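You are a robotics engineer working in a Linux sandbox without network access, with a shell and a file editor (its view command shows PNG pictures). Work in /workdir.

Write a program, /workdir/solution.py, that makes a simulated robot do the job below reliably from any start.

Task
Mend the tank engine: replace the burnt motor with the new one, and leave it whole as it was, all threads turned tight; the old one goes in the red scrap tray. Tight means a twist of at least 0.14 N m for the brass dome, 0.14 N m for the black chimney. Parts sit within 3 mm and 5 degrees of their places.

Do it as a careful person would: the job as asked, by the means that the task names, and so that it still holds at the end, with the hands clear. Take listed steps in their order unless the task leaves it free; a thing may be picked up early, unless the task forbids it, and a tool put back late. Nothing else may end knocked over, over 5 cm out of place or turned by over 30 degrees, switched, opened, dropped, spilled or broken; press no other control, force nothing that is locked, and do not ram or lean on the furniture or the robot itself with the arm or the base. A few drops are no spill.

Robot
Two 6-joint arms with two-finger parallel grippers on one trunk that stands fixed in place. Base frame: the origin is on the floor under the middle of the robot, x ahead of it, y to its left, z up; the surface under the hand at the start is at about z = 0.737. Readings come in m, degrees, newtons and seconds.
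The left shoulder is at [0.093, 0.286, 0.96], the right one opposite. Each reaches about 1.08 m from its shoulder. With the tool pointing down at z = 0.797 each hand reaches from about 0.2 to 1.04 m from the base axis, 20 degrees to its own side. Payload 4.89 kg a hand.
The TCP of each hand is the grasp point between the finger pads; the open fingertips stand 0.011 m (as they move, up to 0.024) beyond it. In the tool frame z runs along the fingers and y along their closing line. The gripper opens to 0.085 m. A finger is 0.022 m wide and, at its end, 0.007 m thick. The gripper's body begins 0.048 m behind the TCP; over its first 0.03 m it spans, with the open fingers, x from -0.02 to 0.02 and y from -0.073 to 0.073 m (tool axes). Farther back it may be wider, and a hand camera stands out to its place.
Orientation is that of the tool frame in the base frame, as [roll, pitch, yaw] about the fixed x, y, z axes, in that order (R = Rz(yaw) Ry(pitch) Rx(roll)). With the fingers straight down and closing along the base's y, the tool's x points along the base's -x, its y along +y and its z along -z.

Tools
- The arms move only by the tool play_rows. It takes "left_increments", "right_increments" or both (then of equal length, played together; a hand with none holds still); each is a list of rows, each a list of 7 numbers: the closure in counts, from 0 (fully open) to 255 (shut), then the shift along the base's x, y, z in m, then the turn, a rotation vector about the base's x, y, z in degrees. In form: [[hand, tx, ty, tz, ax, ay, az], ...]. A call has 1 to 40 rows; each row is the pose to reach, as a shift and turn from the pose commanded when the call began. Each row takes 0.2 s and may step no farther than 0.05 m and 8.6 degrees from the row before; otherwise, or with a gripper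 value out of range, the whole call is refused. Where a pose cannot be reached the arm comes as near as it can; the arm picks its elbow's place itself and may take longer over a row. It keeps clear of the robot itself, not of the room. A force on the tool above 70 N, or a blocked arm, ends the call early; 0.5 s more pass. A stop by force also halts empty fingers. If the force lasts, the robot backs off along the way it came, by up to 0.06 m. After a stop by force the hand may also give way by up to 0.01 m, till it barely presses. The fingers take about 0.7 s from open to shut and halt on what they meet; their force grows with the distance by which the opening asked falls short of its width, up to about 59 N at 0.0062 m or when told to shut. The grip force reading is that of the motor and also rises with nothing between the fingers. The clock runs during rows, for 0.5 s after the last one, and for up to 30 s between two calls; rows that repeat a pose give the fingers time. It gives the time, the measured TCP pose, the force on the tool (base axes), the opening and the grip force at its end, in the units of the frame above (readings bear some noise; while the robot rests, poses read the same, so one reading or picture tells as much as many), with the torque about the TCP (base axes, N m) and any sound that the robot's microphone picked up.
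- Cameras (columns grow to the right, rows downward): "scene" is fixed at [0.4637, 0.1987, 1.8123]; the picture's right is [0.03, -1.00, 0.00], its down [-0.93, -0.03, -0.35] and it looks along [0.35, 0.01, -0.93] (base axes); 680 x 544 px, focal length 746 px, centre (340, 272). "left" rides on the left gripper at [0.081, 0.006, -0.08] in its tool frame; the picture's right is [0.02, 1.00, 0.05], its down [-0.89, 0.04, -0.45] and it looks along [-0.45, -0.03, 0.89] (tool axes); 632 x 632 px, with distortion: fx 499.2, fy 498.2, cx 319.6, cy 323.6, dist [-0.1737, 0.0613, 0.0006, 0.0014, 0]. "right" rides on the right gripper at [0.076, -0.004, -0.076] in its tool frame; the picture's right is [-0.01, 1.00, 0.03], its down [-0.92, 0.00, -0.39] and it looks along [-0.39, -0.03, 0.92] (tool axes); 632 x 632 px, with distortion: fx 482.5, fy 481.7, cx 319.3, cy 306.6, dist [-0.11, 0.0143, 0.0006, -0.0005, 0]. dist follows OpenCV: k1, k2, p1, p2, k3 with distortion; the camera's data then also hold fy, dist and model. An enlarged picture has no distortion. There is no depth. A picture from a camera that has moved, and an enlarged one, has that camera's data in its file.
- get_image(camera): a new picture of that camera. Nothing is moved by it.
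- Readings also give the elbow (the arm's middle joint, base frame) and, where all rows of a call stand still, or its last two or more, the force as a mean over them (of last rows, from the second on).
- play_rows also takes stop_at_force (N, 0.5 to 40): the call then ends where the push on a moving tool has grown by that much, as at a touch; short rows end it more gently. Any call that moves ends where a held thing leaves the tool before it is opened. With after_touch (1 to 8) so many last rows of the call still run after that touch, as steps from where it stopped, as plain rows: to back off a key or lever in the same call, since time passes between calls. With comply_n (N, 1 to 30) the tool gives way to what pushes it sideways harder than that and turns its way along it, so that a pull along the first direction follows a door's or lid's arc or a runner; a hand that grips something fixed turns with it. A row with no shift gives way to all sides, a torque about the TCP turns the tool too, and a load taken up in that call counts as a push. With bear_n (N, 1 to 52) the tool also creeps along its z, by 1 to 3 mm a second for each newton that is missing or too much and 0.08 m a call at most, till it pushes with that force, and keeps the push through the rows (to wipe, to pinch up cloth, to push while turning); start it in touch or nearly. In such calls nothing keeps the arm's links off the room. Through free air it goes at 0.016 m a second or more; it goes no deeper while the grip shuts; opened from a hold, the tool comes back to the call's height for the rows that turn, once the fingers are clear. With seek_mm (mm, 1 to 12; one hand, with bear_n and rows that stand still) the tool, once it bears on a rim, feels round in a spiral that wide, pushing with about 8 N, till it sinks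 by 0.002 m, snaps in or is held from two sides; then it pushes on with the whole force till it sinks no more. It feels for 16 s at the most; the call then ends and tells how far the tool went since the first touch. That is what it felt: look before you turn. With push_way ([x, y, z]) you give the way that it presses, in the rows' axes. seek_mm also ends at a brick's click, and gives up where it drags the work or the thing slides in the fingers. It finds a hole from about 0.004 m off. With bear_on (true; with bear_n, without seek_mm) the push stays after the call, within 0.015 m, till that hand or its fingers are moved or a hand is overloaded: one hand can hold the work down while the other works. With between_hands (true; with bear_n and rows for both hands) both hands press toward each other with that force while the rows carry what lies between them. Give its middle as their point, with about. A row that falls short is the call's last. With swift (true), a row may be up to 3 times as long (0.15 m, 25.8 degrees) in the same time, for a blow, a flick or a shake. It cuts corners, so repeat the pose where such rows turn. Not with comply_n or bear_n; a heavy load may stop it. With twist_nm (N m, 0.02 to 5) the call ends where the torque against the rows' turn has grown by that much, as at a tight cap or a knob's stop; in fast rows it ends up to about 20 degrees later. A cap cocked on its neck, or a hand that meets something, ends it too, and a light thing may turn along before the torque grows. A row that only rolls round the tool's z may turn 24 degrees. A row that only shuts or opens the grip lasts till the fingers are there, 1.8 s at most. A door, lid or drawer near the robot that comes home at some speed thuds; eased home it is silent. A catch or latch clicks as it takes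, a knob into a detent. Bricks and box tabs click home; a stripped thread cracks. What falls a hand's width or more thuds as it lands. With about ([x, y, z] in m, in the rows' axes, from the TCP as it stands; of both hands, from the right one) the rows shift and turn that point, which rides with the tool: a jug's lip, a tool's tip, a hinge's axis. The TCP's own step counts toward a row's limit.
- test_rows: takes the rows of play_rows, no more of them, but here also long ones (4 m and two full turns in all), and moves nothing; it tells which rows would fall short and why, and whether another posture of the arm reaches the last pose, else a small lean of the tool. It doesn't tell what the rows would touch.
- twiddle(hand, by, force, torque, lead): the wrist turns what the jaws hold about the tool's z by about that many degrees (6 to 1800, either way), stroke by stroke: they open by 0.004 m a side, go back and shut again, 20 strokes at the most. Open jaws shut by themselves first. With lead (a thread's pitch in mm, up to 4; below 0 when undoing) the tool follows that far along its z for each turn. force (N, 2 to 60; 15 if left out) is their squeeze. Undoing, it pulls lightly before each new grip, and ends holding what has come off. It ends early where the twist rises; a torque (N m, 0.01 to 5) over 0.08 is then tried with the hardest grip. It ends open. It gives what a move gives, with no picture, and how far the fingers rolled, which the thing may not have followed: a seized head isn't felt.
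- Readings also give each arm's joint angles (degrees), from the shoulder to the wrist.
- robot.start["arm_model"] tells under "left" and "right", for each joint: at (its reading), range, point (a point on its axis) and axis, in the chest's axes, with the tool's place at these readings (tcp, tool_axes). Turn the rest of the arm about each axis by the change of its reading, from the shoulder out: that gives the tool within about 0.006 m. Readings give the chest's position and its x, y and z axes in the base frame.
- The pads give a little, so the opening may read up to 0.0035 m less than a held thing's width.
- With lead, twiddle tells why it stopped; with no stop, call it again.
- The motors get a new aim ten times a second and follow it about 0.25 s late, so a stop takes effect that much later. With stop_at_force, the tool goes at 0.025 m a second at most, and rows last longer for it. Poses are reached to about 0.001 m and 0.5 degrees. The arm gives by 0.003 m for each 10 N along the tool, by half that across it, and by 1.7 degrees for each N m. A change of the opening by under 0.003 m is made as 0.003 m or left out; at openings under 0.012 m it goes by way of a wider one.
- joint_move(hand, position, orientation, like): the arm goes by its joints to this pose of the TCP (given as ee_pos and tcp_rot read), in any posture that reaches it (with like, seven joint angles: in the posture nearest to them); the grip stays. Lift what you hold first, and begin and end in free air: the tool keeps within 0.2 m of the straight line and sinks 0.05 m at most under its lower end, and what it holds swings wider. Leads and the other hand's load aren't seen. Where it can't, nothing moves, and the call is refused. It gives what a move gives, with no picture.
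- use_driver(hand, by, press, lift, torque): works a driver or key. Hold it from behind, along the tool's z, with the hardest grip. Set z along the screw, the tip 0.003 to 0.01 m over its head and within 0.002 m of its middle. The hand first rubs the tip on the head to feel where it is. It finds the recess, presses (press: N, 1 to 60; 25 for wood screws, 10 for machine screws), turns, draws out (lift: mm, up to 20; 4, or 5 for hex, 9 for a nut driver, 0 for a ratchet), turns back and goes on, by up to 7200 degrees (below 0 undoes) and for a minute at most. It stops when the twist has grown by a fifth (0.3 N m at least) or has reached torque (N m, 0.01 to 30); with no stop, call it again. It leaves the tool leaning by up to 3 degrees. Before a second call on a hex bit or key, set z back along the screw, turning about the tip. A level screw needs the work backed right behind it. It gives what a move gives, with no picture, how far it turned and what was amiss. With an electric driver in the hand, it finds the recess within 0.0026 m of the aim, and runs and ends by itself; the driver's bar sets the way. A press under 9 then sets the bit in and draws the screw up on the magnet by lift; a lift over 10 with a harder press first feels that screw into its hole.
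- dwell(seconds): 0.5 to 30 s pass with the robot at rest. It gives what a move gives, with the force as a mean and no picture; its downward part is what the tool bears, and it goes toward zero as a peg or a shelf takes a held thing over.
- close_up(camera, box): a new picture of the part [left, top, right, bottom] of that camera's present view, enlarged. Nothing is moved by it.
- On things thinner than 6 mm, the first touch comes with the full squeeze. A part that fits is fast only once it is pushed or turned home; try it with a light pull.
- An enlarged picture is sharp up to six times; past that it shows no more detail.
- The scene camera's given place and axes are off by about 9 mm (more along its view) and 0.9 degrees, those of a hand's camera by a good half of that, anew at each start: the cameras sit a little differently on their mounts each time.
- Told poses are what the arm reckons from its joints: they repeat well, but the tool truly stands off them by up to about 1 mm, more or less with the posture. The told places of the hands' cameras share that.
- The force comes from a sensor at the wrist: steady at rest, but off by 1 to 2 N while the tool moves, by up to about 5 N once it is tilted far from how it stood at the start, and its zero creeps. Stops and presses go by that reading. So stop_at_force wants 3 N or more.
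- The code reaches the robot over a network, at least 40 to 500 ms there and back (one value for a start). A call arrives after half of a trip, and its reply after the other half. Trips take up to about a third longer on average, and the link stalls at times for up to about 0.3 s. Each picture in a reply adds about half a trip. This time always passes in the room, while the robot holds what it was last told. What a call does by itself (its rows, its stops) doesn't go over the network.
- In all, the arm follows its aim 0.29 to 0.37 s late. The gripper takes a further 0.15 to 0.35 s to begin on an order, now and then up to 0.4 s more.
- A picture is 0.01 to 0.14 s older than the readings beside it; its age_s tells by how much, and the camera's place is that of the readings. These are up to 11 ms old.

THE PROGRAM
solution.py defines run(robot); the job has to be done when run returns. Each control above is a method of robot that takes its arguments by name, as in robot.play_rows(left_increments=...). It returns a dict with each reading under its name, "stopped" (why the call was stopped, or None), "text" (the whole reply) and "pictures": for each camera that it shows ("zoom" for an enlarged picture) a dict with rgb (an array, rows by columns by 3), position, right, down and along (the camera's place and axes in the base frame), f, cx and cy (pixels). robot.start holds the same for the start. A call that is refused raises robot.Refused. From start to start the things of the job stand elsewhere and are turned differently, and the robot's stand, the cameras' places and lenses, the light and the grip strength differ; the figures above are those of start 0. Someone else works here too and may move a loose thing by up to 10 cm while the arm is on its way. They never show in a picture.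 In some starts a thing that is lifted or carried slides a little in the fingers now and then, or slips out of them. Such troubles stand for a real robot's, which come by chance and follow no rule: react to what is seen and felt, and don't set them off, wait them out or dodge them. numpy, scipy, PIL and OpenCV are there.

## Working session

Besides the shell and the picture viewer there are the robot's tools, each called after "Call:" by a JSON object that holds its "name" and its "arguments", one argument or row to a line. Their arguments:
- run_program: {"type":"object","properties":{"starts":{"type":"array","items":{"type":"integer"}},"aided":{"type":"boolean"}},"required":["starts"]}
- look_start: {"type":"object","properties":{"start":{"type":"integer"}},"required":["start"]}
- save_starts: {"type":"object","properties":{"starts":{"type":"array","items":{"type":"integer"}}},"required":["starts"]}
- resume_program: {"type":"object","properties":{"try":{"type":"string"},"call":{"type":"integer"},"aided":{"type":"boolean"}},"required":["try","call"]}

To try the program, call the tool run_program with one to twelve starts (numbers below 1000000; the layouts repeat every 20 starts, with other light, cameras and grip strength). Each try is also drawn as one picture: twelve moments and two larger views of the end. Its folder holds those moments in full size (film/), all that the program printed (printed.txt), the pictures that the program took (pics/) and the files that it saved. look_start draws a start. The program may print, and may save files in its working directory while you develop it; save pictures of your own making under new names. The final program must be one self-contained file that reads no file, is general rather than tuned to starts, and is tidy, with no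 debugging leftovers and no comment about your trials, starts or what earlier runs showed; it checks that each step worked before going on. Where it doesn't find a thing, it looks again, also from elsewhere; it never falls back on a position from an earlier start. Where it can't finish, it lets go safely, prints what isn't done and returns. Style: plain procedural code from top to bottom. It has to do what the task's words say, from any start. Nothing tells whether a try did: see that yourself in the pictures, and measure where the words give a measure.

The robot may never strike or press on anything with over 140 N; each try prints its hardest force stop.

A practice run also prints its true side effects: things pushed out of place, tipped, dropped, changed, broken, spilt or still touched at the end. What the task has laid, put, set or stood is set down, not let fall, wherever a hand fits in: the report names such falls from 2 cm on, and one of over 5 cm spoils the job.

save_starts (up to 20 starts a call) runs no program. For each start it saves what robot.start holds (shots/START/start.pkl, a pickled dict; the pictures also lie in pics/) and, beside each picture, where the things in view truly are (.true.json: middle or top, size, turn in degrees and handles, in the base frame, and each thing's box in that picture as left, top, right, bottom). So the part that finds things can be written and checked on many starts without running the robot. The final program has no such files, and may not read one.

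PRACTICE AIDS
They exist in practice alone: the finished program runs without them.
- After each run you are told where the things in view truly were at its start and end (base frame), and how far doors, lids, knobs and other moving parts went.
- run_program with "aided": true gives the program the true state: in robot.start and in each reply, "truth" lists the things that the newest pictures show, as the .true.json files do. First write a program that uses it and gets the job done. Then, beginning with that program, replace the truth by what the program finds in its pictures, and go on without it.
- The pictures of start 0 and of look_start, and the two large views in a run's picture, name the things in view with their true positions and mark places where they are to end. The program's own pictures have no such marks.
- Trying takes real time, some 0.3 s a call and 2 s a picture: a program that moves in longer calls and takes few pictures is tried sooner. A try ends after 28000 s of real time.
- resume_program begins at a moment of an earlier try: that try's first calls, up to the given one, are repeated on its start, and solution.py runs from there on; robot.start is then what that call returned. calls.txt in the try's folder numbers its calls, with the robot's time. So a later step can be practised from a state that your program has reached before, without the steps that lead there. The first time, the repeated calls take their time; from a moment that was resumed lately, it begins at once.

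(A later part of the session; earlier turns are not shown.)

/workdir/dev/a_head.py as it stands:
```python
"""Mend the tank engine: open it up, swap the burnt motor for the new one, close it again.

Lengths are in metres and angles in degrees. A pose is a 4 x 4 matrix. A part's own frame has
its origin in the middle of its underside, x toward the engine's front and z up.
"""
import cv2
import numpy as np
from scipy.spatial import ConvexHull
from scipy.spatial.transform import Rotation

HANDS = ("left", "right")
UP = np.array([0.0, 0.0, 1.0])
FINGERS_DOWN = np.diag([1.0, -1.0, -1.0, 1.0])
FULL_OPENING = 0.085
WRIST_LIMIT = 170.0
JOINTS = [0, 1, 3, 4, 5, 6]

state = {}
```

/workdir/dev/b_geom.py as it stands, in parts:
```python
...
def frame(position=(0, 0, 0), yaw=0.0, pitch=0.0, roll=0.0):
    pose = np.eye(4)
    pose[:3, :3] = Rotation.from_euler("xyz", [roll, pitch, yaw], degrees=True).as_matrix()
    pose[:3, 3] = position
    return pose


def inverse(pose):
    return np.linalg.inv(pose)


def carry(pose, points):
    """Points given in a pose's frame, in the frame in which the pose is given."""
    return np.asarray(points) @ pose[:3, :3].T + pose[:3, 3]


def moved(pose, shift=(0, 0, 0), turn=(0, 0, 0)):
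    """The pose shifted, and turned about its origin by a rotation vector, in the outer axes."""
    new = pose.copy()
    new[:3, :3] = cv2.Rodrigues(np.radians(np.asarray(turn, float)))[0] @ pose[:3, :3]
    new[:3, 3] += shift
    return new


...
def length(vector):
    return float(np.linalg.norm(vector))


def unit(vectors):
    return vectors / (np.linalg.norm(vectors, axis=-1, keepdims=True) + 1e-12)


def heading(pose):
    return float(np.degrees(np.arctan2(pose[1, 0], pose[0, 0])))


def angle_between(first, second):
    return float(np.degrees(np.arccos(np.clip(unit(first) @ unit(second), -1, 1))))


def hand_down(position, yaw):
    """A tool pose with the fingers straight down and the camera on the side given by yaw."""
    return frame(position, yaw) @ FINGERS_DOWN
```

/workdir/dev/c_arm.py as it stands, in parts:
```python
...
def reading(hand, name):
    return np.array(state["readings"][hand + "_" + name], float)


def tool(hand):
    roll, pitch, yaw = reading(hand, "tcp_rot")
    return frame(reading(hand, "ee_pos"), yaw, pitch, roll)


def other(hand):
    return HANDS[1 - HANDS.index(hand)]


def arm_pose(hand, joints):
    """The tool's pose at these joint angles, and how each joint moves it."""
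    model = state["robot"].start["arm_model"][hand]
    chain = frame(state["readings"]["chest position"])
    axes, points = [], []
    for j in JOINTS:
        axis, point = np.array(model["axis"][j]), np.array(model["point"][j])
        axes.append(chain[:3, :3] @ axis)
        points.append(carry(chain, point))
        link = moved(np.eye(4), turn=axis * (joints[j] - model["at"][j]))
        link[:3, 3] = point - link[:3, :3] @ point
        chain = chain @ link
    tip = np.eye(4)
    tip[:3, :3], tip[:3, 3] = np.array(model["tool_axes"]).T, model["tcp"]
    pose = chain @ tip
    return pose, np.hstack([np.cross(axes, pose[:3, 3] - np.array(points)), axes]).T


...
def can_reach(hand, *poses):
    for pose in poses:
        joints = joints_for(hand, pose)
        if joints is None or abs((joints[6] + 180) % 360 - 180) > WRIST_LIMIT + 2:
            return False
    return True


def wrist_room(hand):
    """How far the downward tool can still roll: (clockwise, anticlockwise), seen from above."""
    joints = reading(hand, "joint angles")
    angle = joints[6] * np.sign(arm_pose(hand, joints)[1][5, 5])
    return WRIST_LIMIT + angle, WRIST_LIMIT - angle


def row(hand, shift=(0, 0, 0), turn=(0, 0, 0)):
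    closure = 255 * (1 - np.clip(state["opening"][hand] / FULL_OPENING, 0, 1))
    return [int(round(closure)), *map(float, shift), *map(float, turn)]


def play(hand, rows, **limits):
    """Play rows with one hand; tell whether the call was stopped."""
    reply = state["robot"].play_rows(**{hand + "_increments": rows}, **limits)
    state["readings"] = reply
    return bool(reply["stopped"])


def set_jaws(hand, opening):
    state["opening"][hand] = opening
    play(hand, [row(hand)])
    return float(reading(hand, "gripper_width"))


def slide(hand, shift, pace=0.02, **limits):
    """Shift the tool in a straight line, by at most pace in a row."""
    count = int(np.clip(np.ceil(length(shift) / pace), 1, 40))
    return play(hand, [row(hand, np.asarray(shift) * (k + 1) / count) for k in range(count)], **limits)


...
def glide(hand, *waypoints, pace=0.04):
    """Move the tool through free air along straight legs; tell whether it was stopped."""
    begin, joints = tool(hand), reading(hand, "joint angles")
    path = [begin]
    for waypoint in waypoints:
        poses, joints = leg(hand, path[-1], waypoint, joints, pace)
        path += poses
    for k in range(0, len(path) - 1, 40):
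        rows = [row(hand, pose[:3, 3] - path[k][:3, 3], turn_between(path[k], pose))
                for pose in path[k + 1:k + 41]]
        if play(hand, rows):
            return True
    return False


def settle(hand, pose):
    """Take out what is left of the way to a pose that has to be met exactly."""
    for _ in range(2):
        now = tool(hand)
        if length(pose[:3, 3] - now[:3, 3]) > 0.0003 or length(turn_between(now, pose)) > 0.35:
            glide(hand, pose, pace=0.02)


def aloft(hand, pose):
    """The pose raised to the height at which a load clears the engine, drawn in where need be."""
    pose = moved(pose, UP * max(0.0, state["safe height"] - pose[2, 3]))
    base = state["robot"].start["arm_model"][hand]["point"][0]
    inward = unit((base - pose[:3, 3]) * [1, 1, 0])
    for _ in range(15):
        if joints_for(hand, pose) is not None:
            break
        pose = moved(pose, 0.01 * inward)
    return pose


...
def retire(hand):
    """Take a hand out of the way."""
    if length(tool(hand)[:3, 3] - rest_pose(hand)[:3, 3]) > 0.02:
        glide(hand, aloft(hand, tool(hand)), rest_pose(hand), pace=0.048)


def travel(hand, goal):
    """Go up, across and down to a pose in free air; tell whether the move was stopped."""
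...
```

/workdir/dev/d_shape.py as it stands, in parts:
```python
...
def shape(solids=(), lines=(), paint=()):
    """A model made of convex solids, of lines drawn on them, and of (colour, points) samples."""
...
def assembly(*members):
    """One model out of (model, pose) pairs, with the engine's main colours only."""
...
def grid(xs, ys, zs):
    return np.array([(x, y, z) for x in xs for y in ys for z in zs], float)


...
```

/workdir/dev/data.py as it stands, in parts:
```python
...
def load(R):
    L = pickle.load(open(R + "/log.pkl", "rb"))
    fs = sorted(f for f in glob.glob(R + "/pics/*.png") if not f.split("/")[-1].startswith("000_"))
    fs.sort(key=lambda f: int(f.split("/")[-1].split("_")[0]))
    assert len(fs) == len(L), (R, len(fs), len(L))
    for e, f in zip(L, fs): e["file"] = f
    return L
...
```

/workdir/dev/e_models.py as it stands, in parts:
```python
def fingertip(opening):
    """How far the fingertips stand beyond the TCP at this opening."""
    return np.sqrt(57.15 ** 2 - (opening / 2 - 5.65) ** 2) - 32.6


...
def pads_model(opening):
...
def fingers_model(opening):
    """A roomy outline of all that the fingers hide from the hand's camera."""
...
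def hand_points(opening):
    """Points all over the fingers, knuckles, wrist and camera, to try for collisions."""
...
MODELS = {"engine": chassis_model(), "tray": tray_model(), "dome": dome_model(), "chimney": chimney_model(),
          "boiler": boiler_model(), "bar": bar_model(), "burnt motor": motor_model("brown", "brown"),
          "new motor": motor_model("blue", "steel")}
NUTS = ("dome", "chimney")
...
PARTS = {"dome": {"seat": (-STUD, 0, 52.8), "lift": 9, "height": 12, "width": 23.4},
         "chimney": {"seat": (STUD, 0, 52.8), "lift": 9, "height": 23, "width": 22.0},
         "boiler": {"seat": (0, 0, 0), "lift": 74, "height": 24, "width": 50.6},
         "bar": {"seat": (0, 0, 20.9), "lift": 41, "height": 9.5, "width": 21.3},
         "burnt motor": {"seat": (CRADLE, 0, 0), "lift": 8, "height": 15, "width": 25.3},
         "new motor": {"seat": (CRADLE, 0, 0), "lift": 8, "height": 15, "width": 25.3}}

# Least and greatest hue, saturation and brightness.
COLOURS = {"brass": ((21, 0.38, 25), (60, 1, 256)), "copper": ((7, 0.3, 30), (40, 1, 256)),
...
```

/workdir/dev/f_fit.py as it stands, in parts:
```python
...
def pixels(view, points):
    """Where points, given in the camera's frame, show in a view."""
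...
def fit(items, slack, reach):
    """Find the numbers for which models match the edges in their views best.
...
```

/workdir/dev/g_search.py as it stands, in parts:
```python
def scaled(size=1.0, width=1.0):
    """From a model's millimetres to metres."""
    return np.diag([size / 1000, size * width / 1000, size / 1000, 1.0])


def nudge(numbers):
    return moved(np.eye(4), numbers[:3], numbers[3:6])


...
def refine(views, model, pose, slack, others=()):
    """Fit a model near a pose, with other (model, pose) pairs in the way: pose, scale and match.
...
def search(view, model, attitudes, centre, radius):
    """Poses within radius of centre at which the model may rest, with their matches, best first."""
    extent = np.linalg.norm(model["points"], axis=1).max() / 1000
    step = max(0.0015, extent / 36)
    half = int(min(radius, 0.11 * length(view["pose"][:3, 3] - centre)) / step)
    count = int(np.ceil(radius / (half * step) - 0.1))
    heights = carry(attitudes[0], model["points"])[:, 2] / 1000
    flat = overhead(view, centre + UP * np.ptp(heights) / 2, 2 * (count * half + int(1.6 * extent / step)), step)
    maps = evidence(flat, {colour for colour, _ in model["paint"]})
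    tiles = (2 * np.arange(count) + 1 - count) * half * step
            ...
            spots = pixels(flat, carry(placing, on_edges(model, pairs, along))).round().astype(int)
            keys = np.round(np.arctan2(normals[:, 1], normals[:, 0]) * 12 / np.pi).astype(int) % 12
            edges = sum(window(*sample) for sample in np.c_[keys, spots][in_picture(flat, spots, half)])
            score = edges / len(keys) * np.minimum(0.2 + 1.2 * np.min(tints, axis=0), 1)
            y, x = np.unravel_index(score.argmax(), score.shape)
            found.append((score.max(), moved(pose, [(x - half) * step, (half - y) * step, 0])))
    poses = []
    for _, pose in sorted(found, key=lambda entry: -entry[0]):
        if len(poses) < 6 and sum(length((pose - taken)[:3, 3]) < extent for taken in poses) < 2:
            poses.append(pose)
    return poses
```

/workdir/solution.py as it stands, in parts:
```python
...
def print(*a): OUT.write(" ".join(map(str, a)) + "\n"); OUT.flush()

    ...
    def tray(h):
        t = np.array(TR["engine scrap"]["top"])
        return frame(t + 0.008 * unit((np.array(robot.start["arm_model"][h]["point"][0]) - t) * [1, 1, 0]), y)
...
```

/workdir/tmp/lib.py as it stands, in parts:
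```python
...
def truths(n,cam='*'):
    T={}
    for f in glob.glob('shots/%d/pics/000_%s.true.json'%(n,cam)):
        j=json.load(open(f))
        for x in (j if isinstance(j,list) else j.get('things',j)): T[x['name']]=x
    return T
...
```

```bash
cd /workdir && cat > dev/h_sight.py <<'E'


# ---------------------------------------------------------------- the cameras

def camera_pose(picture):
    axes = Rotation.from_matrix(np.transpose([picture["right"], picture["down"], picture["along"]]))
    return moved(frame(picture["position"]), turn=axes.as_rotvec(degrees=True))


def view_of(picture, camera):
    view = {"fy": picture["f"], "dist": np.zeros(5), **picture, "pose": camera_pose(picture), "screens": [],
            "smooth": cv2.GaussianBlur(picture["rgb"].astype(np.float32), (0, 0), 0.8)}
    if camera in HANDS:
        view["tool"] = view["pose"] @ inverse(state["told mount"][camera])
        view["pose"] = view["tool"] @ state["mount"][camera]
        view["opening"] = 1000 * float(reading(camera, "gripper_width"))
        view["screens"] = [(fingers_model(view["opening"]), inverse(state["mount"][camera]) @ scaled())]
    return view


def look(camera):
    return view_of(state["robot"].get_image(camera=camera)["pictures"][camera], camera)


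def look_closely(hand, point, radius):
    lens = view_of(state["robot"].start["pictures"][hand], hand)
    seen = carry(inverse(tool(hand) @ state["mount"][hand]), [point])
    size = np.array(lens["rgb"].shape[1::-1])
    half = int(np.clip(radius * lens["f"] / seen[0, 2], size.min() / 12, size.min() / 2))
    x, y = map(int, np.clip(pixels(lens, seen)[0], half, size - half))
    reply = state["robot"].close_up(camera=hand, box=[x - half, y - half, x + half, y + half])
    return view_of(reply["pictures"]["zoom"], hand)


def calibrate(hand):
    """Find how a hand's camera truly sits on it, from pictures of its own finger pads."""
    views = []
    for _ in range(3):
        for opening in (0.02, 0.06):
            set_jaws(hand, opening)
            views.append(look(hand))
        results = []
        for depth in (0, -0.014, 0.014):
            mount = state["told mount"][hand] @ frame([0, 0, depth])
            items = [(view, pads_model(view["opening"]), lambda n: inverse(mount @ nudge(n)) @ scaled(), [])
                     for view in views]
            numbers, shares = fit(items, [0.005, 0.005, 0.012, 0.5, 0.5, 0.5], 0.012)
            results.append((np.mean(shares), mount @ nudge(numbers)))
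        share, state["mount"][hand] = max(results, key=lambda result: result[0])
        if share > 0.72:
            return
        glide(hand, moved(tool(hand), [-0.05, 0, 0], 40 * UP))
    raise RuntimeError("the %s camera does not show the fingers clearly" % hand)


# ---------------------------------------------------------------- keeping track of things

def seat(name):
    """A part's place in the engine's frame."""
    return frame(carry(scaled(state["scale"]), PARTS[name]["seat"]), -90 if name in NUTS else 0)


def off_seat(name, pose):
    return inverse(places["engine"] @ seat(name)) @ pose


def on_engine(name, pose):
    return length(off_seat(name, pose)[:2, 3]) < 0.012 and off_seat(name, pose)[2, 2] > 0.95


def fitted_parts():
    return [name for name in PARTS if name in places and name != held.get("name") and on_engine(name, places[name])]


def model_of(name):
    """A thing's model; the engine's takes in the parts that are on it."""
    if name != "engine":
        return MODELS[name]
    parts = fitted_parts() if name in places else ["boiler", *NUTS]
    return assembly((MODELS[name], np.eye(4)), *[(MODELS[part], frame(PARTS[part]["seat"])) for part in parts])


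def in_the_way(*names):
    return [(MODELS[name], places[name]) for name in ["engine", *PARTS] if name in places and name not in names]


def best_match(view, name, guesses):
    """The pose near one of the guesses at which a thing matches a view best, and that match."""
    if held:
        places[held["name"]] = tool(held["hand"]) @ inverse(held["grasp"])
    model, others = model_of(name), in_the_way(name, *(fitted_parts() if name == "engine" else []))
    slacks = [UNSIZED] if name == "tray" or "engine" not in places else [CLOSE, ROUGH]
    best, best_pose = 0.0, None
    for guess in guesses:
        for slack in slacks:
            pose, _, match = refine([view], model, guess, slack, others)
            if match > best + 0.02:
                best, best_pose = match, pose
    return best_pose, best


def sight(view, name, guess=None):
    """Note where a thing is in a view, if it is about where it is thought to be."""
    pose, match = best_match(view, name, [places[name] if guess is None else guess])
    if match < GOOD_MATCH:
        return False
    if name == "engine" and name in places:
        for part in fitted_parts():
            places[part] = pose @ inverse(places[name]) @ places[part]
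        pose = refine([view], MODELS[name], pose, FINE, in_the_way(name))[0]
    if name == held.get("name"):
        held["grasp"] = inverse(pose) @ view["tool"]
    places[name] = pose
    return True


def inspect(hand, name):
    """Look at a thing from where the hand is; tell whether it is there."""
    if name in ("engine", "tray"):
        return sight(look(hand), name)
    small = name not in ("boiler", "bar")
    if name in fitted_parts() or not small:
        view = look(hand)
        if name in fitted_parts():
            sight(view, "engine")
    if small:
        pose = tool(hand) @ inverse(held["grasp"]) if held else places[name]
        view = look_closely(hand, carry(pose, [0, 0, 0.014]), 0.042)
    return sight(view, name)


def attitudes(name, fallen):
    """The ways in which a thing may rest: upright, or else fallen over."""
    yaws = np.arange(0, 180 if name in ("bar", "tray") else 360, 7.5)
    if name in NUTS:
        return [frame(yaw=yaw, pitch=92) for yaw in yaws] + [frame(pitch=180)] if fallen else [frame(yaw=180)]
    return [frame(yaw=yaw, roll=90 * fallen) for yaw in yaws]


def candidates(view, name, spot, radius, fallen=False):
    """Where near a spot a view seems to show a thing, leaving out the drawings on the leaflet."""
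    if "bench" not in places:
        return search(view, model_of(name), attitudes(name, fallen), np.r_[spot, TABLE_HEIGHT + 0.063], radius)
    level = places["bench"][2, 3] - (0 if name == "engine" else 0.055)
    poses = search(view, model_of(name), attitudes(name, fallen), np.r_[spot, level], radius)
    return [pose for pose in poses if (inverse(places["bench"]) @ pose)[1, 3] < 0.19]


def spots_to_search(name, near):
    """Where a thing was last, where the scene camera seems to show it, then all over the table."""
    yield from near
    for hand in HANDS:
        retire(hand)
    hints = [pose[:2, 3] for pose in candidates(look("scene"), name, (0.72, 0), 0.6)]
    yield from [hint for k, hint in enumerate(hints) if all(length(hint - h) > 0.1 for h in hints[:k])][:3]
    table = grid((0.8, 0.55), np.linspace(-0.56, 0.56, 5), [0])[:, :2]
    yield from sorted(table, key=lambda spot: length(spot - [*near, (0.8, 0)][0]))


def find(name, *near):
    """Search for a thing from above until a hand's camera shows it clearly."""
    for spot in spots_to_search(name, near):
        hand = nearest_hand(spot)
        travel(hand, aloft(hand, hand_down([max(spot[0] - 0.06, 0.36), spot[1], TABLE_HEIGHT + 0.315], 180)))
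        if hand != held.get("hand"):
            set_jaws(hand, FULL_OPENING)
        view = look(hand)
        for fallen in (False, True) if name in PARTS else (False,):
            guesses = [places[name]] * (name in places and not fallen) + candidates(view, name, spot, 0.22, fallen)[:6]
            matches = sorted((best_match(view, name, [guess]) for guess in guesses), key=lambda pair: -pair[1])
            for pose in [pose for pose, match in matches[:3] if match > 0.5]:
                radius = 0.11 if name in ("boiler", "bar") else 0.05
                if sight(look_closely(hand, pose[:3, 3], radius) if name in PARTS else view, name, pose):
                    return
    raise RuntimeError("the %s was not found" % name)


def survey_engine():
    """Find the engine and measure its size and height from three sides."""
    for _ in range(3):
        places.clear()
        find("engine")
        hand, views = nearest_hand(places["engine"][:2, 3]), []
        for yaw in (-90, -170, -10):
            travel(hand, aloft(hand, hand_down(places["engine"][:3, 3], heading(places["engine"]) + yaw)))
            views.append(look(hand))
        pose, state["scale"], match = refine(views, ENGINE, places["engine"], (0.012, 0.012, 0.5, 3, 0.03, 0))
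        if match > GOOD_MATCH + 0.05:
            places.update({name: pose @ seat(name) for name in PARTS if name != "new motor"})
            places.update(engine=pose, bench=frame(pose[:3, 3], heading(pose)))
            state["safe height"] = pose[2, 3] + 0.135
            return
        state["scale"] = 1.0
    raise RuntimeError("the engine could not be measured")
E
sed -i 's/refine(views, ENGINE, places\["engine"\], /refine(views, model_of("engine"), guess, /; s/        hand, views = nearest_hand(places\["engine"\]\[:2, 3\]), \[\]/        guess = places.pop("engine")\n        hand, views = nearest_hand(guess[:2, 3]), []/; s/hand_down(places\["engine"\]\[:3, 3\], heading(places\["engine"\]) + yaw)/hand_down(guess[:3, 3], heading(guess) + yaw)/; /^        places.clear()$/d' dev/h_sight.py
cat > dev/i_plan.py <<'E'


# ---------------------------------------------------------------- choosing grips and spots

def outline(name, pose):
    return carry(pose @ scaled(state["scale"]), MODELS[name]["points"])


def is_clear(points, margin, *without):
    """Whether the points keep a margin (mm, sideways) from all known things but these."""
    margin = np.array([margin, margin, 0.5])
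    for name in set(places) - set(without):
        local = carry(inverse(places[name] @ scaled(state["scale"])), points)
        solids = KEEP_OUT if name == "bench" else [MODELS[name]["points"][s] for s in MODELS[name]["solids"]]
        for solid in solids:
            if np.all((local > np.min(solid, 0) - margin) & (local < np.max(solid, 0) + margin), axis=1).any():
                return False
    return True


def grasps(name):
    """The tool's poses in a part's frame with the widths gripped, the straight ones first."""
    part = PARTS[name]
    ways = [(yaw, 0, part["width"]) for yaw in ((0, 180, 45, -45, 90, -90) if name in NUTS else (0, 180))]
    ways += [(yaw, -5.5, 50) for yaw in (90, -90) if "motor" in name and places[name][2, 2] < 0.7]
    for pitch in (0, 15, -15, 35, -35, 55, -55, 125, -125, 145, -145):
        for yaw, x, width in ways:
            x, height, width = state["scale"] * np.array([x, part["height"], width])
            tips = hand_down([0, 0, (fingertip(width) - 7) / 1000], 0)
            yield frame([x / 1000, 0, height / 1000], yaw, pitch) @ tips, width / 1000


def stand_off(name, wrist):
    """The tool's pose drawn back along the fingers till the camera sees all of the part."""
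    return wrist @ frame([0, 0, -0.08 if name == "boiler" else -0.062])


def workable(grip, pose, anchor=None):
    """Whether the hand can get to its grip on a part that has this pose."""
    name, wrist = grip["name"], pose @ grip["grasp"]
    if angle_between(wrist[:3, 2], -UP) > (12 if on_engine(name, pose) else 62) or abs(wrist[2, 1]) > 0.45:
        return False
    points = carry(wrist @ scaled(), hand_points(1000 * (grip["width"] + grip["gap"])))
    return (points[:, 2].min() > outline(name, pose)[:, 2].min() - 0.002
            and is_clear(points, 200 * grip["gap"], name, "tray" if anchor == "tray" else name)
            and can_reach(grip["hand"], wrist, stand_off(name, wrist)))


def free_spots(name, pitch=0):
    """Poses on the board and the table in front of the engine at which a part can wait."""
    if name in ("boiler", "bar"):
        spots = grid((-10, -200, 180), (-215, -315), [-63])
    else:
        xs = (-42, 45, -130, 135, -215, 220)
        spots = np.vstack([grid(xs, [-92], [-50]), grid(xs, (-180, -260), [-63])])
    hand = nearest_hand(places["tray" if name == "burnt motor" else "engine"][:2, 3])
    body = grid(*np.linspace(MODELS[name]["points"].min(0), MODELS[name]["points"].max(0), 6).T)
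    for spot in carry(scaled(state["scale"]), spots):
        for yaw in heading(seat(name)) + np.array([0, -90, 90, 180]):
            pose = places["bench"] @ frame(spot, yaw)
            if (is_clear(carry(pose @ scaled(state["scale"]), body), 35, name)
                    and can_reach(hand, pose @ hand_down(0.1 * UP, 0))):
                yield frame(spot - UP * outline(name, frame(pitch=pitch))[:, 2].min(), yaw, pitch)


def goals(name, anchor):
    """Lists of (anchor, pose in its frame) for a part: where it is to go, then places on the way."""
    if anchor == "engine":
        yaws = (0, 60, -60) if name in NUTS else (0, 180) if name == "bar" else (0,)
        yield [(anchor, seat(name) @ frame(yaw=yaw)) for yaw in yaws]
    if anchor == "tray":
        yaws = heading(places["bench"]) - heading(places["tray"]) + np.array([0, -45, -90, -135, 180])
        yield [(anchor, frame(0.004 * UP, yaw) @ frame([0.005, 0, 0])) for yaw in yaws]
    yield [("bench", pose) for pose in free_spots(name)]
    if name in NUTS:
        yield [("bench", pose) for pitch in (90, -90) for pose in free_spots(name, pitch)]


def choose_grip(name, anchor):
    """A hand and a grasp that can take a part from where it is to its goal, or else nearer to it."""
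    first = nearest_hand(places["engine"][:2, 3])
    for gap in (0.02, 0.008):
        grips = [{"name": name, "hand": hand, "grasp": grasp, "width": width, "gap": gap}
                 for grasp, width in grasps(name) for hand in (first, other(first))]
        grips = [grip for grip in grips if workable(grip, places[name])]
        for options in goals(name, anchor):
            for grip in grips:
                if any(workable(grip, places[where] @ pose, where) for where, pose in options):
                    return grip
    raise RuntimeError("no hand can get at the %s" % name)
E
cat > dev/j_task.py <<'E'


# ---------------------------------------------------------------- the two nuts

def roll(hand, angle, lead=0.0, pace=23.5, **limits):
    """Roll the tool about the stud, anticlockwise from above, rising by lead for each turn."""
    axis = places["engine"][:3, 2]
    angles = np.linspace(0, angle, int(abs(angle) / pace) + 2)
    return play(hand, [row(hand, axis * lead * a / 360, axis * a) for a in angles], **limits)


def wind_up(grip, angle, rise):
    """Roll the open fingers round a nut and centre them on its stud, rise above its seat."""
    hand, home = grip["hand"], places["engine"] @ seat(grip["name"])
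    state["opening"][hand] = grip["width"] + 0.013
    roll(hand, angle)
    height = next(grasps(grip["name"]))[0][2, 3] + rise
    settle(hand, home @ hand_down(height * UP, heading(inverse(home) @ tool(hand))))


def comes_off(hand):
    """Pull lightly at a nut; draw it off its stud if it is free."""
    before, height = reading(hand, "force")[2], tool(hand)[2, 3]
    play(hand, [row(hand, 0.0015 * UP)] * 3)
    if reading(hand, "force")[2] - before < -2:
        slide(hand, -0.0015 * UP)
    elif slide(hand, 0.01 * UP, 0.002, stop_at_force=3):
        slide(hand, (height - tool(hand)[2, 3]) * UP)
    else:
        return True
    return False


def unscrew(grip):
    hand, total = grip["hand"], 0.0
    state["tight"].discard(grip["name"])
    for _ in range(10):
        wind_up(grip, -wrist_room(hand)[0], min(total, 1300) / 360 * THREAD_PITCH)
        stroke = wrist_room(hand)[1] - 20
        state["opening"][hand] = grip["width"] - SQUEEZE
        roll(hand, stroke, THREAD_PITCH)
        total += stroke
        if not jaws_full(hand) or total > 900 and comes_off(hand):
            return
    set_jaws(hand, grip["width"] + grip["gap"])
    raise RuntimeError("the %s does not come off its stud" % grip["name"])


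def screw_down(grip):
    """Run a nut down its stud and tighten it; tell whether it went all the way and is tight."""
    hand, total = grip["hand"], 0.0
    for _ in range(8):
        wind_up(grip, wrist_room(hand)[1], max(1100 - total, 0) / 360 * THREAD_PITCH)
        stroke = wrist_room(hand)[0]
        state["opening"][hand] = grip["width"] - 0.003
        play(hand, [row(hand), row(hand), row(hand, -0.0006 * UP)])
        stopped = roll(hand, -stroke, THREAD_PITCH, 20 if total + stroke < 800 else 9, twist_nm=0.08)
        total += stroke - wrist_room(hand)[0]
        if stopped:
            break
    wind_up(grip, max(0.0, 60 - wrist_room(hand)[0]), 0.0)
    play(hand, [row(hand)] * 3)
    unloaded, twist = reading(hand, "moment")[2], 0.0
    set_jaws(hand, grip["width"] - SQUEEZE)
    while twist < TIGHT and wrist_room(hand)[0] > 3 and total < 2400 and jaws_full(hand):
        play(hand, [row(hand, turn=-2 * UP)] * 2)
        twist, total = reading(hand, "moment")[2] - unloaded, total + 2
    return twist >= TIGHT and total > 500


# ---------------------------------------------------------------- taking and putting

def jaws_full(hand):
    return reading(hand, "gripper_width") > state["opening"][hand] + 0.003


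def let_go():
    hand, name, opening = held["hand"], held["name"], held["width"] + held["gap"]
    places[name] = tool(hand) @ inverse(held["grasp"])
    held.clear()
    set_jaws(hand, opening)
    slide(hand, (stand_off(name, tool(hand)) - tool(hand))[:3, 3])


def still_held():
    """Tell whether the part is still in the fingers; if it has slipped out, find it again."""
    if held and not jaws_full(held["hand"]):
        name, here = held["name"], tool(held["hand"])[:2, 3]
        places[name] = held["from"]
        held.clear()
        find(name, here, places[name][:2, 3] + [0.08, 0])
    return bool(held)


def confirm(hand, name):
    """Check a thing's place from where the hand is, and search for it if it is not there."""
    if inspect(hand, name):
        return True
    find(name, places[name][:2, 3])
    return False


def take(name, anchor):
    """Grip a part, unscrew it if need be, and lift it; tell whether it is in the hand."""
    grip = choose_grip(name, anchor)
    hand, seated = grip["hand"], name in fitted_parts()
    state["opening"][hand] = grip["width"] + grip["gap"]
    travel(hand, stand_off(name, places[name] @ grip["grasp"]))
    if not confirm(hand, name) or not can_reach(hand, places[name] @ grip["grasp"]):
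        return False
    wrist = places[name] @ grip["grasp"]
    settle(hand, wrist @ frame([0, 0, -0.04 if name == "boiler" else -0.028]))
    if slide(hand, (wrist - tool(hand))[:3, 3], 0.005, stop_at_force=5):
        slide(hand, -0.0015 * wrist[:3, 2])
    if length((wrist - tool(hand))[:3, 3]) > 0.009:
        slide(hand, -0.04 * wrist[:3, 2])
        return False
    grip["grasp"] = inverse(places[name]) @ tool(hand)
    if seated and name in NUTS:
        unscrew(grip)
    else:
        set_jaws(hand, grip["width"] - SQUEEZE)
    held.update(grip, **{"from": places[name]})
    if seated and jaws_full(hand) and slide(hand, (PARTS[name]["lift"] + 5) / 1000 * UP, 0.005, stop_at_force=7):
        if jaws_full(hand):
            slide(hand, (wrist - tool(hand))[:3, 3], 0.004, stop_at_force=10)
            let_go()
    elif not seated:
        slide(hand, 0.03 * UP, 0.01)
    return still_held()


def lower(where, pose, tolerance):
    """Bring the held part down at a pose in an anchor's frame; tell whether it got there."""
    hand, name = held["hand"], held["name"]
    wrist = lambda shift: moved(places[where] @ pose @ held["grasp"], shift)
    clearance = PARTS[name]["lift"] / 1000 + 0.005 if where == "engine" else 0.04
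    travel(hand, aloft(hand, wrist(0 * UP)))
    if still_held() and where != "bench":
        confirm(hand, where)
    offsets = [(0, 0), (0, 0), (0.001, 0), (-0.001, 0), (0, 0.001), (0, -0.001)]
    for offset in offsets if where == "engine" else offsets[:1]:
        if not still_held() or not can_reach(hand, wrist(0 * UP), wrist((clearance + 0.008) * UP)):
            return False
        if where == "engine":
            travel(hand, wrist((clearance + 0.008) * UP))
            if not (still_held() and inspect(hand, "engine") and inspect(hand, name)):
                return False
            settle(hand, wrist([*offset, clearance]))
        else:
            travel(hand, wrist(clearance * UP))
        if jaws_full(hand):
            depth = clearance + (0.003 if where == "engine" else 0.02)
            slide(hand, -depth * UP, 0.002 if clearance < 0.02 else 0.004, stop_at_force=4)
        if not still_held():
            return False
        short = (tool(hand) - wrist(0 * UP))[2, 3]
        if short < tolerance:
            return True
        slide(hand, (clearance - short) * UP, 0.01)
    return False


def put(anchor):
    """Set the held part down at its goal, or else on a free spot, let go and look at it."""
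    grip, doubt = dict(held), 0.0
    hand, name = grip["hand"], grip["name"]
    for where, pose in (option for options in goals(name, anchor) for option in options):
        if not workable(grip, places[where] @ pose, where):
            continue
        doubt += 0.01 * (where != "engine")
        if lower(where, pose, doubt or (0.0048 if name in NUTS else 0.002)):
            if where == "engine" and name in NUTS:
                held["grasp"] = next(grasps(name))[0]
                if screw_down(grip):
                    state["tight"].add(name)
            let_go()
            confirm(hand, name)
        if not held:
            return
    raise RuntimeError("there is no place to put the %s" % name)


def is_at(name, anchor):
    if anchor == "bench":
        return places[name][2, 2] > 0.9 and is_clear(outline(name, places[name]), 15, name)
    if anchor == "tray":
        return np.all(np.abs(carry(inverse(places["tray"]), outline(name, places[name]))) < [0.062, 0.05, 0.04])
    miss = off_seat(name, places[name])
    aligned = name in state["tight"] if name in NUTS else (abs if name == "bar" else float)(miss[0, 0]) > 0.998
    return aligned and length(miss[:3, 3]) < 0.0022 and angle_between(miss[:3, 2], UP) < 3.5


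def bring(name, anchor):
    """Move a part to the bench, the tray or its seat on the engine, and see that it is there."""
    for _ in range(9):
        if take(name, anchor):
            put(anchor)
            if is_at(name, anchor):
                return
    raise RuntimeError("the %s did not get to the %s" % (name, anchor))


# ---------------------------------------------------------------- the job

STEPS = [("dome", "bench"), ("chimney", "bench"), ("boiler", "bench"), ("bar", "bench"),
         ("burnt motor", "tray"), ("new motor", "engine"),
         ("bar", "engine"), ("boiler", "engine"), ("dome", "engine"), ("chimney", "engine")]


def clear_hands():
    """Set down whatever is still held and take both hands away."""
    if held:
        try:
            put("bench")
        except (RuntimeError, state["robot"].Refused) as trouble:
            print("While clearing the hands: %s." % trouble)
    if held:
        slide(held["hand"], -0.3 * UP, 0.008, stop_at_force=4)
        let_go()
    for hand in HANDS:
        retire(hand)


def run(robot):
    for record in (state, places, held):
        record.clear()
    state.update({"robot": robot, "readings": robot.start, "opening": dict.fromkeys(HANDS, FULL_OPENING),
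                  "scale": 1.0, "safe height": TABLE_HEIGHT + 0.22, "tight": set()})
    state["told mount"] = {hand: inverse(tool(hand)) @ camera_pose(robot.start["pictures"][hand]) for hand in HANDS}
    state["mount"] = dict(state["told mount"])
    steps = list(STEPS)
    try:
        for hand in HANDS:
            calibrate(hand)
        survey_engine()
        find("tray")
        find("new motor")
        while steps:
            bring(*steps[0])
            steps.pop(0)
        print("The engine is mended, both nuts are tight and the burnt motor is in the scrap tray.")
    except (RuntimeError, robot.Refused) as trouble:
        print("Stopped: %s. Not done: %s." % (trouble, ", ".join("%s to the %s" % step for step in steps)))
    clear_hands()
E
python - <<'E'
s=open('/workdir/dev/a_head.py').read()
s=s.replace('''
state = {}
''','''TABLE_HEIGHT = 0.737  # only roughly known: it sets where the search for the engine begins
THREAD_PITCH = 0.0007
SQUEEZE = 0.009  # by how much the opening asked falls short of a part's width
TIGHT = 0.23  # N m, with a margin over the 0.14 that is asked for

# How far a thing may be from a guess: sideways, in height, in tilt, in yaw, in size and in width.
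FINE = (0.001, 0.0005, 0.1, 0.5, 0, 0)
CLOSE = (0.003, 0.001, 0.3, 2, 0, 0)
ROUGH = (0.009, 0.008, 5, 6, 0, 0)
UNSIZED = (0.012, 0.004, 0.5, 5, 0.03, 0.02)
GOOD_MATCH = 0.62

state = {}  # the robot, its last readings and what has been measured
places = {}  # the pose of each thing that has been found
held = {}  # the grip on the part that is in a hand, if there is one
''')
open('/workdir/dev/a_head.py','w').write(s)
s=open('/workdir/dev/c_arm.py').read()
s=s.replace('''def arm_pose(hand, joints):''','''def arm_base(hand):
    return np.array(state["robot"].start["arm_model"][hand]["point"][0][:2])


def nearest_hand(spot):
    return min(HANDS, key=lambda hand: length(arm_base(hand) - spot))


def arm_pose(hand, joints):''')
s=s.replace('''    base = state["robot"].start["arm_model"][hand]["point"][0]
    inward = unit((base - pose[:3, 3]) * [1, 1, 0])
    for _ in range(15):''','''    inward = unit(np.r_[arm_base(hand) - pose[:2, 3], 0])
    for _ in range(40):''')
s=s.replace('''        path += poses
''','''        path += poses
    path.append(path[-1])
''')
open('/workdir/dev/c_arm.py','w').write(s)
s=open('/workdir/dev/g_search.py').read()
s=s.replace("len(poses) < 6","len(poses) < 16").replace("rest, with their matches, best first","rest, the likeliest first")
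open('/workdir/dev/g_search.py','w').write(s)
E
cat > dev/z_log.py <<'E'


# ================= development logging (not part of the final program)
import pickle, traceback, time as _time
_OUT = open("out.txt", "w"); _VIEWS = []; _CALLS = []; _TR = {}
_TRUE = {"dome": "brass dome", "chimney": "black chimney", "boiler": "saddle tank boiler", "bar": "brass clamp bar", "burnt motor": "burnt motor", "new motor": "new motor", "engine": "tank engine chassis", "tray": "red scrap tray"}
def _log(*a): _OUT.write("%6.1f " % state["readings"]["clock"] + " ".join(map(str, a)) + "\n"); _OUT.flush()
def _fp(P): return "None" if P is None else "(%.1f %.1f %.1f | yaw %.1f tilt %.1f)" % (*(P[:3, 3] * 1000), heading(P), angle_between(P[:3, 2], UP))
def _wrap(name, after=None, before=None):
    f = globals()[name]
    def g(*a, **k):
        if before: before(*a, **k)
        r = f(*a, **k)
        if after: after(r, *a, **k)
        return r
    globals()[name] = g
def _seen(v, cam, *a):
    v["n"] = len(_VIEWS)
    _VIEWS.append(dict(view={k: x for k, x in v.items() if k not in ("rgb", "smooth", "screens")}, cam=cam, places=dict(places), held=dict(held), state={k: (dict(x) if isinstance(x, dict) else x) for k, x in state.items() if k not in ("robot", "readings")},
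                       readings={k: x for k, x in state["readings"].items() if k not in ("pictures", "text", "truth", "arm_model")}, fits=[]))
_wrap("look", _seen); _wrap("look_closely", _seen)
def _bm(r, view, name, guesses):
    _VIEWS[view["n"]]["fits"].append((name, guesses[0], r[0], r[1]))
    _log("    v%d %s match %.2f" % (view["n"], name, r[1]), _fp(r[0]), "d", _fp(None if r[0] is None else inverse(guesses[0]) @ r[0]), "HELD" if name == held.get("name") else "")
_wrap("best_match", _bm)
def _pl(r, hand, rows, **k):
    x = state["readings"]
    ex = [l for l in x["text"].split("\n") if not l.startswith(("left_", "right_", "chest", "clock", "left joints", "right joints")) and "as much as was asked" not in l]
    _CALLS.append(dict({q: v for q, v in x.items() if q not in ("pictures", "text")}, hand=hand, rows=rows, limits=k))
    if ex: _log("      TEXT", hand, k, reading(hand, "force"), " / ".join(ex)[:220])
_wrap("play", _pl)
_wrap("bring", None, lambda *a: _log("BRING", a))
_wrap("find", lambda r, *a: _log("  FOUND", a[0], _fp(places[a[0]])), lambda *a: _log("  FIND", a))
_wrap("choose_grip", lambda r, *a: _log("  grip", r["hand"], _fp(r["grasp"] @ FINGERS_DOWN), r["gap"]))
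_wrap("take", lambda r, *a: _log("  take", r))
_wrap("lower", lambda r, w, p, t: _log("  lower", w, _fp(p), r, held and "short %.1f" % (1000 * (tool(held["hand"]) - places[w] @ p @ held["grasp"])[2, 3])))
_wrap("is_at", lambda r, n, a: _log("  is_at", n, a, r, _fp(off_seat(n, places[n])) if a == "engine" else _fp(inverse(places[a]) @ places[n])))
_wrap("calibrate", lambda r, h: _log("calibrated", h, _fp(inverse(state["told mount"][h]) @ state["mount"][h])))
_wrap("survey_engine", lambda r: _log("surveyed", _fp(places["engine"]), state["scale"]))
_wrap("roll", lambda r, h, a, lead=0, *x, **k: lead and _log("      roll %.0f" % a, r, "room %.0f" % wrist_room(h)[0], reading(h, "force"), reading(h, "moment"), reading(h, "gripper_width")))
_wrap("comes_off", lambda r, h: _log("      comes_off", r))
_wrap("screw_down", lambda r, g: _log("  screwed", r, [round(c[g["hand"] + "_moment"][2], 2) for c in _CALLS[-14:]]))
_run = run
def run(robot):
    t = _time.process_time()
    try: _run(robot)
    except Exception: _log(traceback.format_exc()); print(traceback.format_exc()[-600:])
    finally:
        _log("END cpu %.0f views %d calls %d" % (_time.process_time() - t, len(_VIEWS), len(_CALLS)))
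        pickle.dump(_VIEWS, open("log.pkl", "wb")); pickle.dump(_CALLS, open("calls.pkl", "wb"))
E
cat > mk.sh <<'E'
cd /workdir; cat dev/a_head.py dev/b_geom.py dev/c_arm.py dev/d_shape.py dev/e_models.py dev/f_fit.py dev/g_search.py dev/h_sight.py dev/i_plan.py dev/j_task.py > dev/clean.py
cat dev/clean.py "$@" > solution.py; python -m py_compile solution.py; wc -l dev/clean.py
E
sh mk.sh dev/z_log.py
cat > tmp/t3.py <<'E'
# planner dry run on all layouts
import pickle,glob,json,time,sys
exec(open('tmp/lib.py').read()); exec(compile(open('dev/clean.py').read(),'dev/clean.py','exec'))
for n in range(20):
    class Rb: start=pickle.load(open('shots/%d/start.pkl'%n,'rb'))
    T={**truths(n+20),**truths(n)}
    for R in glob.glob('runs/0[01][09]_start%d'%n):
        for e in load(R):
            for x in e['truth']: T.setdefault(x['name'],x)
    s=T['saddle tank boiler']['size'][0]/.151; state.update(robot=Rb,readings=Rb.start,scale=s); places.clear()
    f=lambda k:frame([*T[k]['centre'][:2],T[k]['foot_top_z'][0]],T[k]['yaw'])
    E=f('saddle tank boiler')@frame([.0085,0,0]); places.update(engine=E,bench=E); places.update({k:E@seat(k) for k in PARTS}); places['new motor']=f('new motor')@frame([.0055,0,0])
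    places['tray']=f('red scrap tray') if 'red scrap tray' in T else frame(T['engine scrap']['top'],T['engine scrap']['yaw'])
    o='%2d'%n; t=time.time()
    for name,a in STEPS:
        o+=' | '+name[:3]
        for k in range(4):
            g=choose_grip(name,a); w,p=next((w,p) for op in goals(name,a) for w,p in op if workable(g,places[w]@p,w)); G=g['grasp']@FINGERS_DOWN
            o+=' %s%s%s%s'%(g['hand'][0].upper(),'y%.0f'%heading(G) if abs(heading(G))>1 else '','p%.0f'%angle_between(G[:3,2],UP) if G[2,2]<.99 else '','!' if g['gap']<.01 else '')+('(%.0f,%.0f,%.0f)'%(*p[:2,3]*100,heading(p)) if w=='bench' and 'motor' in name else '')
            places[name]=places[w]@p
            if w==a: break
    print(o,'%.0fs'%(time.time()-t),flush=True)
E
python tmp/t3.py
```

```text
1186 dev/clean.pyTraceback (most recent call last):
  File "/workdir/tmp/t3.py", line 18, in <module>
    g=choose_grip(name,a); w,p=next((w,p) for op in goals(name,a) for w,p in op if workable(g,places[w]@p,w)); G=g['grasp']@FINGERS_DOWN
  File "dev/clean.py", line 936, in choose_grip
    grips = [grip for grip in grips if workable(grip, places[name])]
                                       ~~~~~~~~^^^^^^^^^^^^^^^^^^^^
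  File "dev/clean.py", line 896, in workable
    and is_clear(points, 200 * grip["gap"], name, "tray" if anchor == "tray" else name)
        ~~~~~~~~^^^^^^^^^^^^^^^^^^^^^^^^^^^^^^^^^^^^^^^^^^^^^^^^^^^^^^^^^^^^^^^^^^^^^^^
  File "dev/clean.py", line 865, in is_clear
    solids = KEEP_OUT if name == "bench" else [MODELS[name]["points"][s] for s in MODELS[name]["solids"]]
             ^^^^^^^^
NameError: name 'KEEP_OUT' is not defined
```

```bash
cd /workdir && python - <<'E'
s=open('/workdir/dev/e_models.py').read()
s=s.replace('''# Least and''','''# Opposite corners of the track with the wheels on it, and of the room behind it where the leaflet stands.
KEEP_OUT = [[(-170, -40, -70), (102, 40, -3)], [(-260, 190, -70), (260, 400, 210)]]

# Least and''')
open('/workdir/dev/e_models.py','w').write(s)
E
sh mk.sh dev/z_log.py; OMP_NUM_THREADS=1 python tmp/t3.py
```

```text
1189 dev/clean.py
 0 | dom L | chi L | boi L | bar L | bur L | new L | bar L | boi L | dom L | chi L 1s
 1 | dom R | chi R | boi R | bar R | bur L | new R | bar R | boi R | dom R | chi R 1s
 2 | dom R | chi R | boi R | bar R | bur R(-21,-9,0) Lp15 | new R | bar R | boi R | dom R | chi R 2s
 3 | dom R | chi R | boi R | bar R | bur R(-21,-9,0) L | new R | bar R | boi R | dom R | chi R 2s
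 4 | dom R | chi R | boi R | bar R | bur L | new R | bar R | boi R | dom R | chi R 1s
 5 | dom R | chi R | boi R | bar R | bur R(-22,-9,0) Rp15 | new R | bar R | boi R | dom R | chi R 2s
 6 | dom L | chi L | boi L | bar L | bur L | new R | bar L | boi L | dom L | chi L 1s
 7 | dom L | chi L | boi L | bar L | bur L | new L | bar L | boi L | dom L | chi L 1s
 8 | dom L | chi L | boi L | bar L | bur L | new L | bar L | boi L | dom L | chi L 1s
 9 | dom L | chi L | boi L | bar L | bur L | new L | bar L | boi L | dom L | chi L 1s
10 | dom L | chi L | boi L | bar L | bur L | new L | bar L | boi L | dom L | chi L 1s
11 | dom R | chi R | boi R | bar R | bur R | new R | bar R | boi R | dom R | chi R 1s
12 | dom R | chi R | boi R | bar R | bur R(-20,-9,0) L | new R | bar R | boi R | dom R | chi R 2s
13 | dom R | chi R | boi R | bar R | bur R(-21,-9,0) L | new R | bar R | boi R | dom R | chi R 2s
14 | dom R | chi R | boi R | bar R | bur R(-21,-9,0) L | new R | bar R | boi R | dom R | chi R 2s
15 | dom L | chi L | boi L | bar L | bur L | new L | bar L | boi L | dom L | chi L 1s
16 | dom L | chi L | boi L | bar L | bur L | new L | bar L | boi L | dom L | chi L 1s
17 | dom R | chi R | boi R | bar R | bur R(-22,-9,0) Rp15 | new R | bar R | boi R | dom R | chi R 2s
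18 | dom R | chi R | boi R | bar R | bur L | new R | bar R | boi R | dom R | chi R 2s
19 | dom L | chi R | boi L | bar L | bur L | new L | bar L | boi L | dom L | chi R 2s
```

Call:
{"name": "run_program", "arguments": {
  "starts": [40,42,51,59]
}}

```text
start 40: the program ran to its end; ended at 22 s after 14 calls; force stops 0; side effects: none; picture: runs/011_start40/film.png
truly, at the start (base frame, m): new motor middle [0.78, -0.102, 0.761], turned 21.0 degrees; saddle tank boiler middle [0.815, 0.175, 0.828], turned -75.0 degrees; brass dome middle [0.806, 0.208, 0.867], turned 55.0 degrees; black chimney middle [0.828, 0.126, 0.872], turned -75.0 degrees; engine scrap top [0.808, 0.504, 0.755], turned -125.0 degrees; tank engine chassis middle [0.808, 0.201, 0.816], turned -75.0 degrees; red scrap tray middle [0.808, 0.504, 0.763], turned -125.0 degrees
truly, at the end (base frame, m): new motor middle [0.78, -0.102, 0.761], turned 21.0 degrees; saddle tank boiler middle [0.815, 0.175, 0.828], turned -75.0 degrees; brass dome middle [0.806, 0.208, 0.867], turned 55.0 degrees; black chimney middle [0.828, 0.126, 0.872], turned -75.0 degrees; tank engine chassis middle [0.808, 0.201, 0.816], turned -75.0 degrees; engine project board middle [0.827, 0.206, 0.767], turned -75.0 degrees; engine leaflet middle [1.098, 0.248, 0.87], turned -75.0 degrees
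Traceback (most recent call last):
  File "solution.py", line 1235, in run
    try: _run(robot)
         ~~~~^^^^^^^
  File "solution.py", line 1180, in run
    survey_engine()
    ~~~~~~~~~~~~~^^
  File "solution.py", line 1202, in g
    r = f(*a, **k)
  File "solution.py", line 841, in survey_engine
    find("engine")
    ~~~~^^^^^^^^^^
  File "solution.py", line 1202, in g
    r = f(*a, **k)
  File "solution.py", line 829, in find
    guesses = [places[name]] * (name in places and not fallen) + candidates(view, name, spot, 0.22, fallen)[:6]
               ~~~~~~^^^^^^
KeyError: 'engine'

start 42: the program ran to its end; ended at 25 s after 14 calls; force stops 0; side effects: none; picture: runs/011_start42/film.png
truly, at the start (base frame, m): new motor middle [0.709, -0.339, 0.759], turned -97.0 degrees; saddle tank boiler middle [0.832, -0.158, 0.824], turned -101.0 degrees; brass dome middle [0.839, -0.126, 0.861], turned -101.0 degrees; black chimney middle [0.823, -0.206, 0.867], turned 48.0 degrees; engine scrap top [0.951, 0.123, 0.753], turned -57.0 degrees
truly, at the end (base frame, m): new motor middle [0.709, -0.339, 0.759], turned -97.0 degrees; saddle tank boiler middle [0.832, -0.158, 0.824], turned -101.0 degrees; brass dome middle [0.839, -0.126, 0.861], turned -101.0 degrees; black chimney middle [0.823, -0.206, 0.867], turned 48.0 degrees; engine scrap top [0.951, 0.123, 0.753], turned -57.0 degrees; tank engine chassis middle [0.837, -0.133, 0.813], turned -101.0 degrees; engine project board middle [0.856, -0.137, 0.765], turned -101.0 degrees; engine leaflet middle [1.115, -0.168, 0.869], turned -101.0 degrees
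Traceback (most recent call last):
  File "solution.py", line 1235, in run
    try: _run(robot)
         ~~~~^^^^^^^
  File "solution.py", line 1180, in run
    survey_engine()
    ~~~~~~~~~~~~~^^
  File "solution.py", line 1202, in g
    r = f(*a, **k)
  File "solution.py", line 841, in survey_engine
    find("engine")
    ~~~~^^^^^^^^^^
  File "solution.py", line 1202, in g
    r = f(*a, **k)
  File "solution.py", line 829, in find
    guesses = [places[name]] * (name in places and not fallen) + candidates(view, name, spot, 0.22, fallen)[:6]
               ~~~~~~^^^^^^
KeyError: 'engine'

start 51: the program ran to its end; ended at 18 s after 14 calls; force stops 0; side effects: none; picture: runs/011_start51/film.png
truly, at the start (base frame, m): new motor middle [0.537, -0.388, 0.763], turned -147.0 degrees; saddle tank boiler middle [0.705, -0.18, 0.832], turned -98.0 degrees; brass dome middle [0.709, -0.148, 0.869], turned 32.0 degrees; black chimney middle [0.698, -0.229, 0.875], turned -98.0 degrees; engine scrap top [0.802, 0.076, 0.763], turned 6.0 degrees; tank engine chassis middle [0.708, -0.156, 0.821], turned -98.0 degrees; red scrap tray middle [0.802, 0.076, 0.771], turned 6.0 degrees
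truly, at the end (base frame, m): new motor middle [0.537, -0.388, 0.763], turned -147.0 degrees; saddle tank boiler middle [0.705, -0.18, 0.832], turned -98.0 degrees; brass dome middle [0.709, -0.148, 0.869], turned 32.0 degrees; black chimney middle [0.698, -0.229, 0.875], turned -98.0 degrees; engine scrap top [0.802, 0.076, 0.763], turned 6.0 degrees; tank engine chassis middle [0.708, -0.156, 0.821], turned -98.0 degrees; engine project board middle [0.727, -0.158, 0.774], turned -98.0 degrees; engine leaflet middle [0.99, -0.17, 0.878], turned -99.0 degrees; red scrap tray middle [0.802, 0.076, 0.771], turned 6.0 degrees
Traceback (most recent call last):
  File "solution.py", line 1235, in run
    try: _run(robot)
         ~~~~^^^^^^^
  File "solution.py", line 1180, in run
    survey_engine()
    ~~~~~~~~~~~~~^^
  File "solution.py", line 1202, in g
    r = f(*a, **k)
  File "solution.py", line 841, in survey_engine
    find("engine")
    ~~~~^^^^^^^^^^
  File "solution.py", line 1202, in g
    r = f(*a, **k)
  File "solution.py", line 829, in find
    guesses = [places[name]] * (name in places and not fallen) + candidates(view, name, spot, 0.22, fallen)[:6]
               ~~~~~~^^^^^^
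KeyError: 'engine'

start 59: the program ran to its end; ended at 22 s after 14 calls; force stops 0; side effects: none; picture: runs/011_start59/film.png
truly, at the start (base frame, m): new motor middle [0.707, -0.184, 0.752], turned -3.0 degrees; saddle tank boiler middle [0.852, 0.024, 0.828], turned -88.0 degrees; brass dome middle [0.851, 0.056, 0.865], turned 145.0 degrees; black chimney middle [0.854, -0.023, 0.87], turned -88.0 degrees; engine scrap top [0.9, 0.318, 0.759], turned -94.0 degrees
truly, at the end (base frame, m): new motor middle [0.707, -0.184, 0.752], turned -3.0 degrees; saddle tank boiler middle [0.852, 0.024, 0.828], turned -88.0 degrees; brass dome middle [0.851, 0.056, 0.865], turned 145.0 degrees; black chimney middle [0.854, -0.023, 0.87], turned -88.0 degrees; engine scrap top [0.9, 0.318, 0.759], turned -94.0 degrees; tank engine chassis middle [0.851, 0.049, 0.817], turned -88.0 degrees; engine project board middle [0.87, 0.05, 0.771], turned -88.0 degrees; engine leaflet middle [1.134, 0.061, 0.875], turned -88.0 degrees; red scrap tray middle [0.9, 0.318, 0.767], turned -94.0 degrees
Traceback (most recent call last):
  File "solution.py", line 1235, in run
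    try: _run(robot)
         ~~~~^^^^^^^
  File "solution.py", line 1180, in run
    survey_engine()
    ~~~~~~~~~~~~~^^
  File "solution.py", line 1202, in g
    r = f(*a, **k)
  File "solution.py", line 841, in survey_engine
    find("engine")
    ~~~~^^^^^^^^^^
  File "solution.py", line 1202, in g
    r = f(*a, **k)
  File "solution.py", line 829, in find
    guesses = [places[name]] * (name in places and not fallen) + candidates(view, name, spot, 0.22, fallen)[:6]
               ~~~~~~^^^^^^
KeyError: 'engine'
```

```bash
cd /workdir && python - <<'E'
s=open('/workdir/dev/h_sight.py').read()
s=s.replace('''            guesses = [places[name]] * (name in places and not fallen) + candidates(view, name, spot, 0.22, fallen)[:6]
''','''            guesses = candidates(view, name, spot, 0.22, fallen)[:6] + ([places[name]] if name in places else [])
''')
open('/workdir/dev/h_sight.py','w').write(s)
E
sh mk.sh dev/z_log.py; cat runs/011_start40/out.txt | head -5
```

```text
1189 dev/clean.py
   3.4 calibrated left (2.7 -0.8 -8.0 | yaw 0.0 tilt 0.5)
   7.3 calibrated right (0.1 8.7 -4.9 | yaw -0.0 tilt 0.1)
   7.3   FIND ('engine',)
  21.5 Traceback (most recent call last):
  File "solution.py", line 1235, in run
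```

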